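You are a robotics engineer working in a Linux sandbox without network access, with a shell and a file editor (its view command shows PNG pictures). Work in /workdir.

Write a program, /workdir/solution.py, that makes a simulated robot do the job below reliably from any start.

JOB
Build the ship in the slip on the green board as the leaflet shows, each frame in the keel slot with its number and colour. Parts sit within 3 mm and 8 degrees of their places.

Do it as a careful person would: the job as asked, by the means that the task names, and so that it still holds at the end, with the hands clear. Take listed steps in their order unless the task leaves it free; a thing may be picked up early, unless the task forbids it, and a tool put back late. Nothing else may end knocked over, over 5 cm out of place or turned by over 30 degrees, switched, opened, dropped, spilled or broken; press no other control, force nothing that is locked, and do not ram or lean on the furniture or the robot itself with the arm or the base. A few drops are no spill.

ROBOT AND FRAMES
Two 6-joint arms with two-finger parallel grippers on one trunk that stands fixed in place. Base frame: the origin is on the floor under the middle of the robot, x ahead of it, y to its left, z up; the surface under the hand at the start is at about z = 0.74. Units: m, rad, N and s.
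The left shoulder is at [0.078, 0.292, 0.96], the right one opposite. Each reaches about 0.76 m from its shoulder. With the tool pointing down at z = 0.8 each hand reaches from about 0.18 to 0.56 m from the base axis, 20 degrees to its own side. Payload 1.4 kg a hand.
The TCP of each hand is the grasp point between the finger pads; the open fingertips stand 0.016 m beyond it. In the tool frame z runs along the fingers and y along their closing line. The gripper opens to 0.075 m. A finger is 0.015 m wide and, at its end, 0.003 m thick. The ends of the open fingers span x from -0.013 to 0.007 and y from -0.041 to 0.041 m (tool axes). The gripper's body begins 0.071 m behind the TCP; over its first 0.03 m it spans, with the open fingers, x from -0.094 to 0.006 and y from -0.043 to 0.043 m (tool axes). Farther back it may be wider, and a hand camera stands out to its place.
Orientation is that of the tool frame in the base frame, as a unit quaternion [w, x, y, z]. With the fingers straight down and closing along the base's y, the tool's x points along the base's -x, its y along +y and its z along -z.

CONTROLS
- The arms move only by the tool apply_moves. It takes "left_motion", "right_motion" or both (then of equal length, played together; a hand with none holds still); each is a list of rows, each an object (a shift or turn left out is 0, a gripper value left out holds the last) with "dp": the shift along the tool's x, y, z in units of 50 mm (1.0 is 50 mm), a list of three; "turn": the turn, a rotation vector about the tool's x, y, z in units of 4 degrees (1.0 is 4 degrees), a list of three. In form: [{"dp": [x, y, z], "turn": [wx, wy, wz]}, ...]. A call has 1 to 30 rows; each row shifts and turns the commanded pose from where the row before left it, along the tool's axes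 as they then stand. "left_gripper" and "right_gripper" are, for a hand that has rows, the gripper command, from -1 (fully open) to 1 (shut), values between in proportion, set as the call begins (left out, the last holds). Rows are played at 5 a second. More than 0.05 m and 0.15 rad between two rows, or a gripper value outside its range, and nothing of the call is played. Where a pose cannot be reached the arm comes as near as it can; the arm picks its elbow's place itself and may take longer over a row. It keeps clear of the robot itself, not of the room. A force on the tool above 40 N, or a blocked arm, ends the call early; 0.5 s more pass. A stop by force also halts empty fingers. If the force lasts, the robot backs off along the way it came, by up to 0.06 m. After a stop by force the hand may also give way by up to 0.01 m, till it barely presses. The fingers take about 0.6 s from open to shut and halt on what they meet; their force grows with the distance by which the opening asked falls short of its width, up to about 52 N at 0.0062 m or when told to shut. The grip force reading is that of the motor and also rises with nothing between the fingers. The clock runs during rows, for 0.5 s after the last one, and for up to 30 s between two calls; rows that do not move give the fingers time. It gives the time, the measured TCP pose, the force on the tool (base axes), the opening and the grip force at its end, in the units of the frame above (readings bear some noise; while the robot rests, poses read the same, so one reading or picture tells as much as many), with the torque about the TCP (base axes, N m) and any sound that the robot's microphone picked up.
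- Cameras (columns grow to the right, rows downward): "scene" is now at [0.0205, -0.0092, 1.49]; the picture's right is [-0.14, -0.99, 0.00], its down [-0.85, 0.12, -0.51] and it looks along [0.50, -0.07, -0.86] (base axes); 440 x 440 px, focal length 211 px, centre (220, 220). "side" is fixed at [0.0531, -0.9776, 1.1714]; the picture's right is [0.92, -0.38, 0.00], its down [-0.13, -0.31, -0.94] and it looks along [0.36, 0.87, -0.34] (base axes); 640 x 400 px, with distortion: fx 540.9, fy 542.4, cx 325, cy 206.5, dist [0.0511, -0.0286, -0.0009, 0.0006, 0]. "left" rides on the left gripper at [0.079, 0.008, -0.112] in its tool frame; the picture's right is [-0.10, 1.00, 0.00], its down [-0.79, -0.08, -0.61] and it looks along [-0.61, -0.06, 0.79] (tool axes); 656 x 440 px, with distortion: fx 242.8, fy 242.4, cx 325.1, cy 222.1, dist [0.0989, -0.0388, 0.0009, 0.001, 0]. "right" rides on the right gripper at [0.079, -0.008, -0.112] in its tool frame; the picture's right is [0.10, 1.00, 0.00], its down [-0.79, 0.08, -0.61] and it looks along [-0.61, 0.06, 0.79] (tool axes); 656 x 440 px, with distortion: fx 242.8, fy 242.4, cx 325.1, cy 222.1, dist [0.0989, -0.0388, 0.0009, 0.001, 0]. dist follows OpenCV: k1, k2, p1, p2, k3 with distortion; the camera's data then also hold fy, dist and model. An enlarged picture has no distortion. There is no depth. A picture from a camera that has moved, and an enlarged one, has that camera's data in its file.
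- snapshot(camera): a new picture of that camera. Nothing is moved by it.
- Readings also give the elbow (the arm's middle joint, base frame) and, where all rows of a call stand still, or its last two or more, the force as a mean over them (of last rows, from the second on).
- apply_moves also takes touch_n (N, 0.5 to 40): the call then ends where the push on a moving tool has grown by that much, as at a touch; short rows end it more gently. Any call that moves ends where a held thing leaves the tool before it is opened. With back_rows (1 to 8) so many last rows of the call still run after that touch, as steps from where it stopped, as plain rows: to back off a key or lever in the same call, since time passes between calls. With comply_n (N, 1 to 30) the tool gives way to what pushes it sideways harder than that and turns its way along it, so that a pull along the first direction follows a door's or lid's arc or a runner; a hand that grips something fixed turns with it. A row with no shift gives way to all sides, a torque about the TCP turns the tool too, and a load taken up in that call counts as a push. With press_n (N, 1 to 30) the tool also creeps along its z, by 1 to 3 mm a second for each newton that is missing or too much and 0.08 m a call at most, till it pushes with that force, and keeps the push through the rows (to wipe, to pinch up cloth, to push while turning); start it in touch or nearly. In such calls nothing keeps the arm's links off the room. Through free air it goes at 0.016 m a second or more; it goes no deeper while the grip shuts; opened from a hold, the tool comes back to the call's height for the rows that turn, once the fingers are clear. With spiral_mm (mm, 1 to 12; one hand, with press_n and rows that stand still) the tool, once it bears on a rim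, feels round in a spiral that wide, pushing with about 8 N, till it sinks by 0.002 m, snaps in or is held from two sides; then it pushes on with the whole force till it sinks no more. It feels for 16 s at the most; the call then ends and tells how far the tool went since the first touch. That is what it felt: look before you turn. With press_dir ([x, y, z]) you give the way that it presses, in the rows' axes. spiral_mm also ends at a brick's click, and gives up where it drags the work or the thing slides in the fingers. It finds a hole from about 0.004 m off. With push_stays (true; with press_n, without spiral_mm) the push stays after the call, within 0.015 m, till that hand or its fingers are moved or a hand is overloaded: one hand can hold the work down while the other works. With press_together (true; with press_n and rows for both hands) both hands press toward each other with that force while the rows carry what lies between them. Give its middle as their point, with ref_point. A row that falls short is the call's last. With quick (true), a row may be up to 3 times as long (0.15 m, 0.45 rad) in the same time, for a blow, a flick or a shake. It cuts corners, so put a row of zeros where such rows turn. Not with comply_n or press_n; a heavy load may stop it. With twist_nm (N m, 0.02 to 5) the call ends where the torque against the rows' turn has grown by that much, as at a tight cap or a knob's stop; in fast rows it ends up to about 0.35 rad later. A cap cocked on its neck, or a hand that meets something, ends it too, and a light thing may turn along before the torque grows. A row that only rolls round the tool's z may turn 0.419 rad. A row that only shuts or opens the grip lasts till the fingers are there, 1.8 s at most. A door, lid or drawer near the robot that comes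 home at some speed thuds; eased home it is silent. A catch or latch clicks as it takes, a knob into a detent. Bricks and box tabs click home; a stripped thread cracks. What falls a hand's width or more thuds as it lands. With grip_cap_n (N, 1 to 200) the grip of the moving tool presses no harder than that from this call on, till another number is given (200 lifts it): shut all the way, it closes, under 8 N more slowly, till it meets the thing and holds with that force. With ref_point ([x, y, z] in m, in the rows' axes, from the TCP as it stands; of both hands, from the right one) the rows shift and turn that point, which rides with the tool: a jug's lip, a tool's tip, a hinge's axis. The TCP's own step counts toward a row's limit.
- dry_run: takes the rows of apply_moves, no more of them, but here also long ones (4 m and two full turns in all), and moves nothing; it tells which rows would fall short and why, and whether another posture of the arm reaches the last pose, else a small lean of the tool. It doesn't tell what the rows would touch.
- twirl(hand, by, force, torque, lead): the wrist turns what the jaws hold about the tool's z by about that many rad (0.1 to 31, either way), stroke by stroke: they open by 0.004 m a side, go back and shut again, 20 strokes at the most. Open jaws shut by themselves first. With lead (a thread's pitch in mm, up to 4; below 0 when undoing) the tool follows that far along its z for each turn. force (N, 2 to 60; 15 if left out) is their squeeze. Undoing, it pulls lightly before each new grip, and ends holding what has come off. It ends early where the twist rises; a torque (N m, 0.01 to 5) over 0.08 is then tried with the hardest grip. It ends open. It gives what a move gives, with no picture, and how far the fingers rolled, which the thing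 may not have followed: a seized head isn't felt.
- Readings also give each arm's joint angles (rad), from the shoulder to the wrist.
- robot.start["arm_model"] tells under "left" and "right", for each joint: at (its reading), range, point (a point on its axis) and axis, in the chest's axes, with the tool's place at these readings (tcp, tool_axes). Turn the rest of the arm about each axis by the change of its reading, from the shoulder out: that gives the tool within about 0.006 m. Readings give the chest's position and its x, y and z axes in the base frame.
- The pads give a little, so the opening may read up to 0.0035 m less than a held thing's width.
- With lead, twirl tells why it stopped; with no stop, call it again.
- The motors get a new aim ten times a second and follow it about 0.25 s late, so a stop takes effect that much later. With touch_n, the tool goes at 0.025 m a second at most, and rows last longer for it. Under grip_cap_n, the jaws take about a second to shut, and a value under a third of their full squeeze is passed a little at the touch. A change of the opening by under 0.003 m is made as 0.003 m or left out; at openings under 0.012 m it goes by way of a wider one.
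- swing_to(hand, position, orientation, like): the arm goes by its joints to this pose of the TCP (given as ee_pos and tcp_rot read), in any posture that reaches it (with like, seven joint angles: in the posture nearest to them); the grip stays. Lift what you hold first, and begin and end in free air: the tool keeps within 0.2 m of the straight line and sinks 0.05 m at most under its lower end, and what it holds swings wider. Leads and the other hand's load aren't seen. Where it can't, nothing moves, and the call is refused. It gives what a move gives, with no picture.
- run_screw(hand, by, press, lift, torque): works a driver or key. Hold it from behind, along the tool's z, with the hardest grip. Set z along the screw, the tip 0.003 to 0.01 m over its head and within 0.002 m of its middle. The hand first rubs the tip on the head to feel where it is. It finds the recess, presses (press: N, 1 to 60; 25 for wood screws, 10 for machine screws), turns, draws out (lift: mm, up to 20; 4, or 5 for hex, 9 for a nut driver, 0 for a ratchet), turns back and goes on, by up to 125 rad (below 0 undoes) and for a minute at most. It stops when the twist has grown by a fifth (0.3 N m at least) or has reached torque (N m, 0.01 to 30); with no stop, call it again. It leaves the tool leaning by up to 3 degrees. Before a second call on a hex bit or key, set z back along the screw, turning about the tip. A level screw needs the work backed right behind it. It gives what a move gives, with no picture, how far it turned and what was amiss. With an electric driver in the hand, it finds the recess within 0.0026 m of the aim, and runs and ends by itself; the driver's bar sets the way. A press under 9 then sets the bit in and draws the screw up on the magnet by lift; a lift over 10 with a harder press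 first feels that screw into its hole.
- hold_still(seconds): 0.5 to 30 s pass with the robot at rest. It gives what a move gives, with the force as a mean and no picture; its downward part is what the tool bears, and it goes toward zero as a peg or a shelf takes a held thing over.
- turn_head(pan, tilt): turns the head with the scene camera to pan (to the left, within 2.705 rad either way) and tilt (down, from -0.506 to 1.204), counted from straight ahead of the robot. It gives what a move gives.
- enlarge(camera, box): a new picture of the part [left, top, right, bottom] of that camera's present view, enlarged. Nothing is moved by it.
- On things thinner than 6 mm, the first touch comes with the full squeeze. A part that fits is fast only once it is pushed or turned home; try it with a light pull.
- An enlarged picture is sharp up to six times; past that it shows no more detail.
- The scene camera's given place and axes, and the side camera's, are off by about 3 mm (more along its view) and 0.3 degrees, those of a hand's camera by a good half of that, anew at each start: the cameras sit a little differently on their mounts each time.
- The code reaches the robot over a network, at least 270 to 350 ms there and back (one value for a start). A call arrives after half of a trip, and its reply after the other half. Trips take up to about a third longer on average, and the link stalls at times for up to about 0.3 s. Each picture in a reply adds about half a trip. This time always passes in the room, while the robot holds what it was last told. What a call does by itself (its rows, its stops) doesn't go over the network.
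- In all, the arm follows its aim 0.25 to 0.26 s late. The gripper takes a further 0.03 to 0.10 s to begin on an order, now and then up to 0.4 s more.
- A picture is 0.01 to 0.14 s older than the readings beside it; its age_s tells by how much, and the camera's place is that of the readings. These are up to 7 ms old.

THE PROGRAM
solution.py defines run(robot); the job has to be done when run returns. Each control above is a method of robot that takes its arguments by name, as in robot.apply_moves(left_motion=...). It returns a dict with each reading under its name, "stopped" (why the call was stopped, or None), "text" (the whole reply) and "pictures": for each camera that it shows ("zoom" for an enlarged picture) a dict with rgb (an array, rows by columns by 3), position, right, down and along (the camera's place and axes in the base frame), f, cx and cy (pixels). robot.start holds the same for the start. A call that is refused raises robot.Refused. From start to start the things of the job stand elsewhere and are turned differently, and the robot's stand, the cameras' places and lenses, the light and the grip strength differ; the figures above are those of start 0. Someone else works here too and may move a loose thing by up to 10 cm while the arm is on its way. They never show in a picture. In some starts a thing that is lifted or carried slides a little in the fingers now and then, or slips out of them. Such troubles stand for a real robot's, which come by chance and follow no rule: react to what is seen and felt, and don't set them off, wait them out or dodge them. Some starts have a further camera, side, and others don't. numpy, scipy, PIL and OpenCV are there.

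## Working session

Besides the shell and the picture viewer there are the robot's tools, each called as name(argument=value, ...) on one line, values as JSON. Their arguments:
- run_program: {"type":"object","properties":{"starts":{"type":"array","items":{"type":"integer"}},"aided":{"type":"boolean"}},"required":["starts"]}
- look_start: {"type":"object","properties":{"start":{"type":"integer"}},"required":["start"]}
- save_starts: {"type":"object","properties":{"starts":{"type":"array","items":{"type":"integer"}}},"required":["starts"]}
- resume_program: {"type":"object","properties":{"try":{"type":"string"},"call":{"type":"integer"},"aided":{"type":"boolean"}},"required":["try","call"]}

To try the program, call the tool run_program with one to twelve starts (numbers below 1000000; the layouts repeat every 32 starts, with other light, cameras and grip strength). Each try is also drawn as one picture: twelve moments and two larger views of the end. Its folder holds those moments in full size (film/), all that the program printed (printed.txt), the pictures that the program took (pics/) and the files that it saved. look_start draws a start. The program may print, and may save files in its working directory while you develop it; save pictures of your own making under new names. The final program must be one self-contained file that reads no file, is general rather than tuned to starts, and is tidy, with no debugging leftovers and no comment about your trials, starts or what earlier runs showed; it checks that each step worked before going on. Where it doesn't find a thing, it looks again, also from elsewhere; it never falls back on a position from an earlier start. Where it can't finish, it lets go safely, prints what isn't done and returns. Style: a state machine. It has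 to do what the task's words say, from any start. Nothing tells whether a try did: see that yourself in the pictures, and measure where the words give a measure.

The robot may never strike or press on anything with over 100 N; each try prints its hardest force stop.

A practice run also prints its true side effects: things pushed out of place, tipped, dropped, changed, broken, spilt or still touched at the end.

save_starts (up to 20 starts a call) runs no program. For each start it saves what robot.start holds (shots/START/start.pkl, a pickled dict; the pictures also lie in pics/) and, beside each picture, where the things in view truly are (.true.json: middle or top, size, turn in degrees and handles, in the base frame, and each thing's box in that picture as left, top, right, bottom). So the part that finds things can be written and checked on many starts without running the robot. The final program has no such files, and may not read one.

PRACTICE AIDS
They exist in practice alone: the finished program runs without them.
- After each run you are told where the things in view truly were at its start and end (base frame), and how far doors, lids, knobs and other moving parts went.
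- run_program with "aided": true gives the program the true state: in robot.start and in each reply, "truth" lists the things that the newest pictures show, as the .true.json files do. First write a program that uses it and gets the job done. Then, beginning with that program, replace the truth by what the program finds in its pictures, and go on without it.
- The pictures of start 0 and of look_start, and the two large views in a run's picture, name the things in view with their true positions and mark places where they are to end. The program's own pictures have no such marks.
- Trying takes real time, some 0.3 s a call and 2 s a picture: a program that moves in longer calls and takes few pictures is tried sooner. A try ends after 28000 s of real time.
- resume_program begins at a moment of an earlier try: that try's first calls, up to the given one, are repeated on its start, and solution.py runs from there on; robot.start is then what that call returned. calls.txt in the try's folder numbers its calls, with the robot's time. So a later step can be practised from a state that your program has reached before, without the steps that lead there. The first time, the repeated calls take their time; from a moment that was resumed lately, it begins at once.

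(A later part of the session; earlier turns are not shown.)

View /workdir/v/a.png

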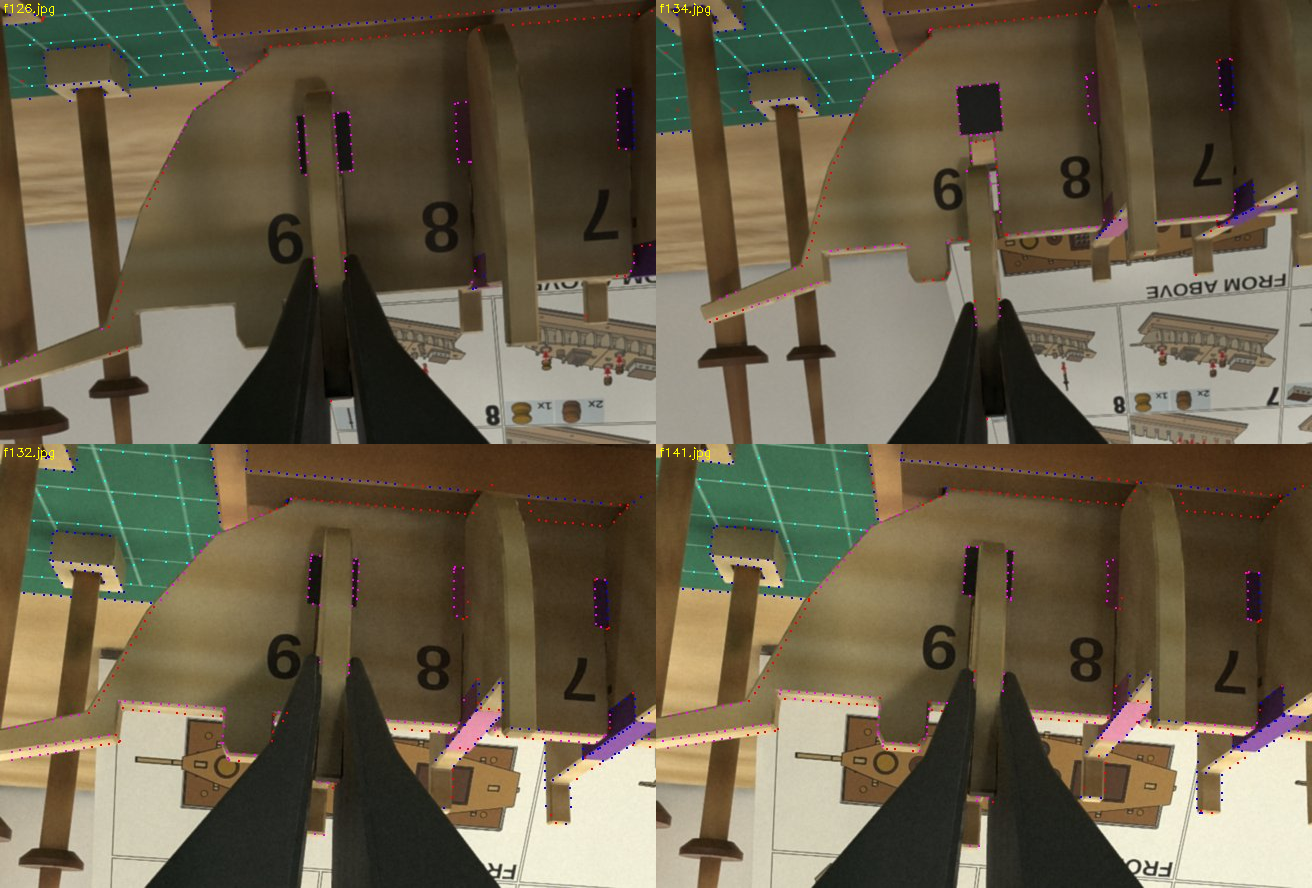

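```bash
cd /workdir && wc -l src/*.py && cat src/10_base.py src/20_shape.py src/30_kit.py
```

```text
  113 src/10_base.py
  148 src/20_shape.py
  247 src/30_kit.py
  332 src/40_vision.py
  238 src/50_arm.py
   95 src/55_room.py
  110 src/60_find.py
  119 src/65_bench.py
  151 src/70_plan.py
  360 src/80_build.py
 1913 total
import copy
import itertools
from collections import namedtuple

import cv2
import numpy as np
from numpy.linalg import inv, norm
from scipy.spatial.transform import Rotation

MM = 0.001
DEG = np.pi / 180
HANDS = ("left", "right")
RNG = np.random.default_rng(0)


class Trouble(Exception):
    """A step that did not work out and may be tried again."""


# ----------------------------------------------------------------------------- geometry
# Poses are 4 x 4 matrices. Most of these helpers also take stacks of their arguments.

def skew(v):
    return np.cross(np.eye(3), np.asarray(v, float)[..., None, :])


def rot(vector):
    k, angle = skew(vector), norm(vector, axis=-1)[..., None, None]
    return np.eye(3) + np.sinc(angle / np.pi) * k + 0.5 * np.sinc(angle / (2 * np.pi)) ** 2 * k @ k


def rot_vector(matrix):
    return Rotation.from_matrix(matrix).as_rotvec()


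def pose(place=(0, 0, 0), turn=np.eye(3)):
    out = np.zeros(np.broadcast_shapes(np.shape(place)[:-1], turn.shape[:-2]) + (4, 4))
    out[..., :3, :3], out[..., :3, 3], out[..., 3, 3] = turn, place, 1
    return out


def flat_pose(x, y, z, yaw=0.0):
    return pose((x, y, z), rot((0, 0, yaw)))


def apply(T, points):
    shift = T[:3, 3] if T.ndim == 2 else T[..., None, :3, 3]
    return np.asarray(points) @ np.swapaxes(T[..., :3, :3], -1, -2) + shift


def shifted(T, shift):
    return pose(shift) @ T


def raised(T, height):
    return shifted(T, np.multiply.outer(height, (0, 0, 1)))


def turned_about(point, vector):
    return pose(point, rot(vector)) @ pose(-np.asarray(point))


def moving_ends(ends, shifts):
    """The motion that shifts two points by about so much each."""
    span = ends[..., 1, :] - ends[..., 0, :]
    turn = np.cross(span, shifts[1] - shifts[0]) / (np.sum(span ** 2, -1, keepdims=True) + 1e-9)
    return shifted(turned_about(ends[..., 0, :], turn), shifts[0])


def twist_pose(twist):
    return pose(twist[..., :3], rot(twist[..., 3:]))


def pose_twist(T):
    return np.concatenate([T[..., :3, 3], rot_vector(T[..., :3, :3])], -1)


def pose_gap(A, B):
    """Distance and angle between two poses."""
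    twist = pose_twist(inv(A) @ B)
    return norm(twist[..., :3], axis=-1), norm(twist[..., 3:], axis=-1)


def blend(A, B, shares):
    return A @ twist_pose(np.multiply.outer(shares, pose_twist(inv(A) @ B)))


def square_up(matrix):
    u, _, vt = np.linalg.svd(matrix)
    return u @ vt


def unit(v):
    return v / (norm(v, axis=-1, keepdims=True) + 1e-12)


def yaw_of(T):
    return np.arctan2(T[1, 0], T[0, 0])


def tilt_of(T):
    return np.arccos(np.clip(T[2, 2], -1, 1))


def tool_turn(yaw, lean):
    """Tool axes for fingers that point down, lean forward by `lean`, and are then turned by `yaw`."""
    return rot((0, 0, yaw)) @ rot((0, -lean, 0)) @ np.diag([-1.0, 1.0, -1.0])


def thinned(points, spacing):
    return points[np.unique(np.rint(points / spacing), axis=0, return_index=True)[1]]



# ----------------------------------------------------------------------------- shapes

class Shape:
    """A coloured polygon model, given in mm, with the edges that a picture can show."""

    def __init__(self):
        self.loops, self.normals, self.colours = [], [], []
        self.edge_rows = []
        self.lines = np.zeros((0, 2, 3))

    def face(self, loops, normal, colour):
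        self.loops.append([np.asarray(loop, float) * MM for loop in loops])
        self.normals.append(unit(np.asarray(normal, float)))
        self.colours.append(colour)

    def edge(self, a, b, normal_a, normal_b, painted=False):
        """A blunt edge between faces of one colour shows only where it is the outline."""
        blunt = not painted and np.dot(unit(normal_a), unit(normal_b)) > 0.85
        self.edge_rows.append(np.r_[a * MM, b * MM, normal_a, normal_b, blunt])

    def prism(self, outline, axis, low, high, colour, holes=()):
        """An outline with holes, in the other two axes, drawn out along `axis`."""
        across = [k for k in range(3) if k != axis]
        along = np.eye(3)[axis]
        rings = []
        for index, ring in enumerate([outline, *holes]):
            ring = np.asarray(ring, float)
            nxt = np.roll(ring, -1, 0)
            if (np.sum(ring[:, 0] * nxt[:, 1] - ring[:, 1] * nxt[:, 0]) > 0) != (index == 0):
                ring = ring[::-1]
            step = unit(np.roll(ring, -1, 0) - ring)
            points, normals = np.zeros((2, len(ring), 3))
            points[:, across] = ring
            normals[:, across] = np.c_[step[:, 1], -step[:, 0]]
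            rings.append(points)
            for k, normal in enumerate(normals):
                a, b = points[k], points[(k + 1) % len(ring)]
                quad = [a + low * along, b + low * along, b + high * along, a + high * along]
                self.face([quad], normal, colour)
                self.edge(quad[0], quad[1], normal, -along)
                self.edge(quad[3], quad[2], normal, along)
                self.edge(quad[0], quad[3], normal, normals[k - 1])
        self.face([ring + low * along for ring in rings], -along, colour)
        self.face([ring + high * along for ring in rings], along, colour)
        return self

    def box(self, xs, ys, zs, colour):
        return self.prism(list(zip(np.take(xs, [0, 1, 1, 0]), np.take(ys, [0, 0, 1, 1]))), 2, *zs, colour)

    def loft(self, rings, colour):
        """A body through a row of convex rings that have equally many corners."""
        rings = np.asarray(rings, float)
        centres = rings.mean(1)
        ahead = np.roll(rings, -1, 1)
        normals = unit(np.cross(ahead[1:] - rings[:-1], rings[1:] - ahead[:-1]))
        normals *= np.sign(np.sum(normals * (rings[:-1] - centres[:-1, None]), 2, keepdims=True))
        caps = unit(centres[[0, -1]] - centres[[1, -2]]) * (0, 0, 1)
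        for ring, cap in zip(rings[[0, -1]], caps):
            self.face([ring], cap, colour)
        for j, k in np.ndindex(normals.shape[:2]):
            self.face([[rings[j, k], ahead[j, k], ahead[j + 1, k], rings[j + 1, k]]], normals[j, k], colour)
            self.edge(rings[j, k], rings[j + 1, k], normals[j, k], normals[j, k - 1])
            self.edge(rings[j, k], ahead[j, k], normals[j, k], normals[j - 1, k] if j else caps[0])
        return self

    def lathe(self, profile, colours, centre=(0, 0), sides=24):
        """An upright round body; the (radius, height) profile runs outward, up, and inward."""
        profile = np.asarray(profile, float)
        if not isinstance(colours, list):
            colours = [colours] * (len(profile) - 1)
        angles = np.arange(sides + 1) * 2 * np.pi / sides
        middles = angles[:-1] + np.pi / sides
        rings = [np.c_[centre[0] + r * np.cos(angles), centre[1] + r * np.sin(angles), np.full(sides + 1, z)]
                 for r, z in profile]
        normals = [np.c_[dz * np.cos(middles), dz * np.sin(middles), np.full(sides, -dr)]
                   for dr, dz in unit(np.diff(profile, axis=0))]
        for j, colour in enumerate(colours):
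            low, high, normal = rings[j], rings[j + 1], normals[j]
            level = profile[j, 1] == profile[j + 1, 1]
            if level:
                self.face([rings[i][:-1] for i in (j, j + 1) if profile[i, 0] > 0], normal[0], colour)
            for k in range(sides):
                if not level:
                    self.face([[low[k], low[k + 1], high[k + 1], high[k]]], normal[k], colour)
                    self.edge(low[k], high[k], normal[k], normal[k - 1])
                if profile[j, 0] > 0:
                    self.edge(low[k], low[k + 1], normal[k], normals[j - 1][k], colour != colours[j - 1])
        return self

    def done(self):
        self.points = np.vstack([loop for face in self.loops for loop in face])
        sizes = [[len(loop) for loop in face] for face in self.loops]
        self.first = np.cumsum([0] + [sum(size) for size in sizes])
        self.cuts = [np.cumsum(size)[:-1] for size in sizes]
        self.normals = np.array(self.normals)
        self.colours = np.array(self.colours, float)
        self.edges = np.array(self.edge_rows)
        self.low, self.high = self.points.min(0), self.points.max(0)
        self.corners = np.array(list(itertools.product(*zip(self.low, self.high))))
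        self.middle = (self.low + self.high) / 2
        return self

    def surface(self, spacing):
        """Points spread evenly over the faces, and the face of each."""
        points, faces = [], []
        for index, (loops, normal) in enumerate(zip(self.loops, self.normals)):
            along = unit(loops[0][1] - loops[0][0])
            axes = np.array([along, np.cross(normal, along)])
            flat = [((loop - loops[0][0]) @ axes.T / spacing).astype(np.float32) for loop in loops]
            ranges = [np.arange(low + RNG.random(), high) for low, high in zip(flat[0].min(0), flat[0].max(0))]
            for spot in itertools.product(*ranges):
                if sum(cv2.pointPolygonTest(ring, spot, False) > 0 for ring in flat) % 2:
                    points.append(loops[0][0] + spacing * np.array(spot) @ axes)
                    faces.append(index)
        return np.array(points), np.array(faces)

    def skin(self, spacing):
        """Points on the edges and faces, for telling whether the shape would touch something."""
        beads = [np.linspace(edge[:3], edge[3:6], 2 + int(norm(edge[3:6] - edge[:3]) / spacing)) for edge in self.edges]
        return thinned(np.vstack(beads + [self.surface(1.5 * spacing)[0]]), 0.7 * spacing)


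class Node:
    """A pose in the base frame, or one that rides on a parent node."""

    def __init__(self, local, parent=None):
        self.local, self.parent = local, parent

    @property
    def pose(self):
        return self.local if self.parent is None else self.parent.pose @ self.local

    def hang_on(self, parent):
        self.put(self.pose, parent)

    def put(self, T, parent):
        self.local, self.parent = T if parent is None else inv(parent.pose) @ T, parent

    def rides_on(self, node):
        return self is node or (self.parent is not None and self.parent.rides_on(node))


class Body(Node):
    def __init__(self, shape, local, parent=None):
        super().__init__(local, parent)
        self.shape = shape

# ----------------------------------------------------------------------------- the kit
# Sizes are in mm. Every part has the axes that it has in the finished ship: x across it,
# y towards the stern, z up. The board's origin lies on its top, under the middle of the slip.

GREEN, BENCH, RUBBER, STEEL = (68, 122, 92), (200, 165, 112), (58, 58, 60), (75, 75, 75)
PLY, BLOCK, BEECH = (214, 186, 140), (190, 160, 115), (196, 146, 98)
PLANK, WALNUT, SPAR = (168, 130, 86), (122, 88, 68), (165, 115, 72)
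ROOF, WHITE, HOOP = (135, 100, 78), (215, 215, 210), (45, 40, 35)
BRASS, DULL_BRASS, UNKNOWN = (215, 175, 55), (135, 120, 25), (0, 0, 0)
BANDS = {1: (185, 50, 50), 2: (235, 125, 45), 3: (240, 205, 65), 4: (70, 160, 75), 5: (55, 150, 160),
         6: (55, 85, 175), 7: (125, 68, 160), 8: (232, 140, 185), 9: (55, 55, 58)}
FRAME_WIDTH = {1: 58, 2: 71, 3: 80, 4: 86, 5: 90, 6: 83, 7: 75, 8: 64, 9: 46}
BOARD_X, BOARD_Y, BOARD_THICK = (-205, 125), (-430, 430), 5
RACKS = [(-100, 262 + 46 * k) for k in range(4)] + [(40, 216 + 46 * k) for k in range(5)]
KEEL_STAND, KEEL_BLOCKS = (-140, 5), [(-140, -77.5), (-140, 87.5)]
MAST_STANDS = [(15, -192), (85, -192)]
GROOVE_FLOOR, KEEL_TOP, DECK_TOP = 14, 61.3, 4


def rectangle(half_x, half_y, y=0):
    return [(-half_x, y - half_y), (half_x, y - half_y), (half_x, y + half_y), (-half_x, y + half_y)]


def mirrored(half):
    return half + [(-a, b) for a, b in half[::-1]]


def slot_y(number):
    return 150 - 30 * number


def board_shape():
    shape = Shape().box(BOARD_X, BOARD_Y, (-BOARD_THICK, 0), GREEN)
    dot = 860 / 1024                                    # the grid is printed on a raster this fine
    ys = (np.floor((np.arange(-400, 401, 20) + 430) / dot) + 0.5) * dot - 430
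    shape.lines = MM * np.array([[(x, -400, 0), (x, 400, 0)] for x in range(-190, 111, 20)] +
                                [[(-190, y, 0), (110, y, 0)] for y in ys])
    return shape.done()


def bench_shape():
    """The bench's top, with a patch of no known colour where the leaflet stands."""
    shape = Shape().box((-235, 500), (-1000, 1000), (-40, -BOARD_THICK), BENCH)
    return shape.box((140, 500), (-280, 280), (-BOARD_THICK, 0.5 - BOARD_THICK), UNKNOWN).done()


def slip_shape():
    shape = Shape().prism(rectangle(41.4, 149.5), 2, 0, 5, RUBBER).prism(rectangle(40, 148), 2, 5, 13.1, BEECH)
    return shape.prism(rectangle(11.5, 138.9), 2, 13.1, 27.7, BEECH, [rectangle(2.65, 130.4)]).done()


def stands_shape():
    shape = Shape()
    for sides in (np.array([2.9, 7.9]), np.array([-7.9, -2.9])):
        for x, y in RACKS:
            shape.box((x - 22, x + 22), y + sides, (0, 10), BLOCK)
        for x, y in KEEL_BLOCKS:
            shape.box(x + sides, (y - 17.5, y + 17.5), (0, 10), BLOCK)
    for centre in MAST_STANDS:
        shape.prism(np.add(rectangle(9.5, 9.5), centre), 2, 0, 10, PLY, [np.add(rectangle(4.5, 4.5), centre)])
    return shape.done()


def keel_shape():
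    top = KEEL_TOP
    cuts = [(slot_y(n), [(4, top), (2.8, top - 2), (2.8, 37.8)]) for n in BANDS]
    cuts += [(y, [(4.8, top), (4.8, 68.2), (3.7, 70.2)]) for y in (135, 15, -15, -135)]
    outline = [(-130, 2), (-128.5, 0), (128.5, 0), (130, 2), (130, 13), (134, 36.5), (154, 45.5), (160, top)]
    for y, half in sorted(cuts, reverse=True):
        outline += [(y + a, z) for a, z in mirrored(half)]
    outline += [(-160, top), (-160, 68), (-191, 76), (-191, 71.5), (-165, 64), (-156, 42), (-145, 24), (-130, 15)]
    shape = Shape().prism(outline, 0, -2.5, 2.5, PLY)
    for n, colour in BANDS.items():
        shape.box((-2.6, 2.6), (slot_y(n) - 5, slot_y(n) + 5), (26.7, 37.7), colour)
    return shape.done()


def frame_shape(number):
    w = FRAME_WIDTH[number] / 2
    half = [(2.75, 22.3), (2.75, 2), (3.9, 0), (0.3 * w, 0.2), (0.6 * w, 3), (0.77 * w, 8), (0.9 * w, 17),
            (0.975 * w, 30), (w, 46), (w, 56), (w - 2.7, 56), (w - 3.4, 54), (w - 3.4, 46)]
    shape = Shape().prism(mirrored(half), 1, -2.52, 2.52, PLY)
    return shape.box((-13, 13), (-2.62, 2.62), (40.1, 46.2), BANDS[number]).done()


def deck_shape(side, holes, hatch_y, hatch_half, socket_y, rings):
    shape = Shape().prism(mirrored(side), 2, 0, DECK_TOP, PLANK, [rectangle(2.76, 5.3, y) for y in holes])
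    shape.prism(rectangle(18.45, hatch_half + 3.05, hatch_y), 2, DECK_TOP, 12.9, WALNUT,
                [rectangle(15.4, hatch_half, hatch_y)])
    for centre, inner, outer, top in [((0, socket_y), 4.25, 7.46, 19.9)] + rings:
        shape.lathe([(outer, DECK_TOP), (outer, top), (inner, top), (inner, DECK_TOP)], WALNUT, centre)
    return shape.done()


def fore_deck_shape():
    side = [(39, 74), (35.4, 45), (31.5, 15), (26, -15), (17, -45), (5.7, -76.5)]
    return deck_shape(side, (60, -60), 29, 15.4, -7, [((0, -37), 8.95, 10.9, 8.9)])


def aft_deck_shape():
    side = [(16.7, 78.5), (23.8, 41), (29.6, 11), (34, -19), (37.1, -49), (39, -78)]
    return deck_shape(side, (56, -64), 7, 23.4, -39, [((x, -53), 6.9, 8.85, 8.9) for x in (-25, 25)])


def house_shape():
    return Shape().prism(rectangle(15.05, 23), 2, 0.6, 27, WHITE).prism(rectangle(17, 25), 2, 27, 28.3, ROOF).done()


def grating_shape():
    return Shape().prism(rectangle(15, 15), 2, 0.5, 21, WALNUT).done()


def cask_shape():
    lower = [(0, 0), (5.65, 0), (6.3, 1), (6.75, 5), (6.85, 6.25)]
    profile = lower + [(7.2, 10)] + [(r, 20 - z) for r, z in lower[::-1]]
    return Shape().lathe(profile, [SPAR] * 3 + [HOOP, SPAR, SPAR, HOOP, SPAR, SPAR, BEECH]).done()


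def capstan_shape():
    profile = [(0, 0), (7.4, 0), (8.4, 1), (8.4, 6), (6.7, 9), (6.2, 14.9), (8.5, 17.1), (8.5, 20.1), (0, 22)]
    return Shape().lathe(profile, [DULL_BRASS] * 7 + [BRASS]).done()


def mast_shape():
    profile = [(0, 0), (3, 0), (4.02, 1.5), (3.75, 95.5), (8.85, 97.8), (8.85, 101), (2.95, 101), (1.9, 137.5), (0, 138)]
    return Shape().lathe(profile, [SPAR] * 3 + [WALNUT] * 3 + [SPAR] * 2).done()


def finger_shape(side):
    """A finger in the tool's axes, with the hand shut; it lies on the `side` (1 or -1) of the closing line."""
    sections = [(15.8, -4.5, 6, 0, 1.4), (13.5, -7, 6.5, 0, 2.05), (-2, -17, 6.5, 0, 4.8), (-11.5, -25, 6.5, 0, 6.45),
                (-20, -33, 6.5, 1, 10), (-40, -62, 6.5, 2.3, 18.4), (-48, -90, 6.5, 2.8, 22), (-62, -90, 6.5, 3, 26)]
    rings = [[(x, side * y, z) for x, y in ((x0, y0), (x1, y0), (x1, y1), (x0, y1))] for z, x0, x1, y0, y1 in sections]
    return Shape().loft(rings, STEEL).done()


def palm_shape():
    """The gripper behind its fingers, with the camera on its rod, in the tool's axes."""
    shape = Shape().box((-94, 6), (-48, 48), (-86, -62), STEEL).box((-96, -72), (-14, 14), (-108, -86), STEEL)
    shape.lathe([(0, -195), (30, -195), (30, -86), (0, -86)], STEEL, (-44, 0), 10)
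    return shape.box((-15, 68), (-10, 10), (-126, -118), STEEL).box((66, 100), (-21, 21), (-138, -104), STEEL).done()


def shelf_shape():
    """The beam that carries the robot's arms, in the base frame."""
    return Shape().box((-140, 164), (-437, 437), (818, 860), RUBBER).done()


# How each kind of part is handled, in mm and degrees.
#   spots    points in the part where the pads may close on it
#   widths   the part's width between the pads, for each direction of the tool in which it may be taken
#   lean     the tool's best lean
#   turns    how many turns about its z leave the part looking the same
#   ends     the y of the two ends that have to find their way in, or 0 for a short part
#   gates    heights of the leading and the trailing end over the seat, from clear of it to home
#   play     shifts and turns by which it can move in its seat
#   falls    turns about x and y that lay it on a side
#   stands   where on the board it is kept, if it has a stand
Kind = namedtuple("Kind", "spots widths lean turns ends gates play falls stands", defaults=[(), ()])
ALL_ROUND, HOME = range(0, 360, 15), (-2, -2)
KEEL = Kind([(0, y, 49) for y in (0, -15, 15, -45, 45)], {90: 5, 270: 5}, 5, 1, (-128, 128),
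            [(19, 32), (6, 19), (3, 5), HOME], (0.2, 0.4, 0.2, 0.05, 1, 0.05),
            [(0, 90), (0, -90)], [KEEL_STAND])
FRAME = Kind([(x, 0, 40) for x in (-14, -17, -20, -23, 14, 17, 20, 23)], {0: 5, 180: 5}, 25, 1, (0, 0),
             [(50, 50), (34, 34), (17, 17), HOME], (0.3, 0.3, 0.3, 1, 1, 3), [(90, 0), (-90, 0)], RACKS)
DECK_GATES, DECK_PLAY = [(12.5, 21), (3.5, 12.5), (1.5, 3), HOME], (0.3, 0.4, 0.3, 0.1, 1, 0.2)
AFT_DECK = Kind([(0, -39, 16.5)], dict.fromkeys(ALL_ROUND, 15), 10, 1, (-64, 56), DECK_GATES, DECK_PLAY)
FORE_DECK = Kind([(0, -7, 16.5)], dict.fromkeys(ALL_ROUND, 15), 10, 1, (-60, 60), DECK_GATES, DECK_PLAY)
BOX_GATES, BOX_PLAY = [(12.5, 12.5), (3.5, 3.5), HOME], (0.3, 0.3, 0.3, 0.3, 0.3, 1)
HOUSE = Kind([(0, 0, 23)], {0: 50, 90: 34, 180: 50, 270: 34}, 10, 2, (0, 0), BOX_GATES, BOX_PLAY,
             [(86, 0), (0, 86)])
GRATING = Kind([(0, 0, 20)], dict.fromkeys((0, 90, 180, 270), 30), 5, 4, (0, 0), BOX_GATES, BOX_PLAY, [(90, 0)])
PEG_GATES, PEG_PLAY = [(8.5, 8.5), (0, 0), HOME], (0.4, 0.4, 0.3, 1, 1, 0)
CASK = Kind([(0, 0, 16.5)], dict.fromkeys(ALL_ROUND, 14), 10, 24, (0, 0), PEG_GATES, PEG_PLAY, [(90, 0)])
CAPSTAN = Kind([(0, 0, 17)], dict.fromkeys(ALL_ROUND, 17), 10, 24, (0, 0), PEG_GATES, PEG_PLAY, [(90, 0)])
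MAST = Kind([(0, 0, 116)], dict.fromkeys(ALL_ROUND, 5), 10, 24, (0, 0),
            [(19.5, 19.5), (10.5, 10.5), HOME], (0.3, 0.3, 0.3, 1, 1, 0), [(87.2, 0)], MAST_STANDS)
LEANS = np.arange(-42, 61, 7)
PAD = np.array([-1, 0, 9]) * MM                          # the middle of the pads, in the tool's axes


class Part(Body):
    """A part of the kit. It is to end at `seat` on its `host`, in the leaflet's step `step`."""

    def __init__(self, name, step, kind, shape, host, seat):
        super().__init__(shape, pose())
        self.name, self.step, self.kind, self.host = name, step, kind, host
        self.seat = pose(np.array(seat) * MM)
        self.seated, self.failures = False, 0
        self.merit = 0                      # how well the pictures bear out where it is thought to be
        self.unsearched = []                # spots on the board where a hand's camera is still to look for it
        self.skin = shape.skin(0.006)
        self.surface, self.faces = shape.surface(norm(shape.high - shape.low) / 28)
        self.round = kind.turns > 4
        self.size = norm((shape.high - shape.low)[:2])
        tipped = rot(np.array([(0, 0, 0)] + [(*fall, 0) for fall in kind.falls]) * DEG)
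        places = -(tipped @ shape.middle) * (1, 1, 0) - (shape.points @ tipped[:, 2].T).min(0)[:, None] * (0, 0, 1)
        self.rests = pose(places, tipped)
        spots = np.array(kind.spots, float) * MM
        self.spots = spots[np.abs(spots[:, 0]) < shape.high[0] - 0.004 * (spots[:, 0] != 0)]
        self.widths = np.array(list(kind.widths.values())) * MM
        turns = np.array([[tool_turn(yaw * DEG, lean * DEG) for lean in LEANS] for yaw in kind.widths])
        self.grips = pose(self.spots[:, None, None], turns) @ pose(-PAD)

    @property
    def found(self):
        return bool(self.merit > 0)

    def leeway(self, shift, turn, pivot, axes=np.eye(3)):
        """Like the plain leeway, but without the spin of a round part, which no picture shows."""
        return leeway(shift, turn, pivot, axes) * np.r_[1, 1, 1, 1, 1, not self.round][:, None]

    def play(self):
        play = np.array(self.kind.play)
        return leeway(play[:3] * MM, play[3:] * DEG)

    def ends(self, grips):
        """The leading and the trailing end for each grip: the end on the camera's side leads."""
        ends = np.outer(self.kind.ends, (0, MM, 0))
        return np.where(grips[..., 1:2, :1] < 0, ends, ends[::-1])

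    def twins(self, T):
        """The poses in which the part looks just as it does at T."""
        return T @ pose(turn=rot(np.outer(np.arange(self.kind.turns) * 2 * np.pi / self.kind.turns, (0, 0, 1))))

    def nearest_twin(self, T):
        """The twin of T that is turned most nearly as the part now is."""
        step = 1e-6 if self.round else 2 * np.pi / self.kind.turns
        return T @ flat_pose(0, 0, 0, step * np.round(yaw_of(inv(T) @ self.pose) / step))


def kit(slip):
    """All parts, in the leaflet's order."""
    keel = Part("keel", 2, KEEL, keel_shape(), slip, (0, 0, GROOVE_FLOOR))
    frames = [Part(f"frame {n}", 3 + (n > 5), FRAME, frame_shape(n), keel, (0, slot_y(n), 15.7)) for n in BANDS]
    aft = Part("aft deck", 5, AFT_DECK, aft_deck_shape(), keel, (0, 79, KEEL_TOP))
    fore = Part("fore deck", 5, FORE_DECK, fore_deck_shape(), keel, (0, -75, KEEL_TOP))
    return [keel, *frames, aft, fore,
            Part("deckhouse", 6, HOUSE, house_shape(), aft, (0, 7, DECK_TOP)),
            Part("grating", 6, GRATING, grating_shape(), fore, (0, 29, DECK_TOP)),
            Part("far cask", 7, CASK, cask_shape(), aft, (25, -53, DECK_TOP)),
            Part("near cask", 7, CASK, cask_shape(), aft, (-25, -53, DECK_TOP)),
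            Part("capstan", 7, CAPSTAN, capstan_shape(), fore, (0, -37, DECK_TOP)),
            Part("aft mast", 8, MAST, mast_shape(), aft, (0, -39, DECK_TOP)),
            Part("fore mast", 8, MAST, mast_shape(), fore, (0, -7, DECK_TOP))]
```

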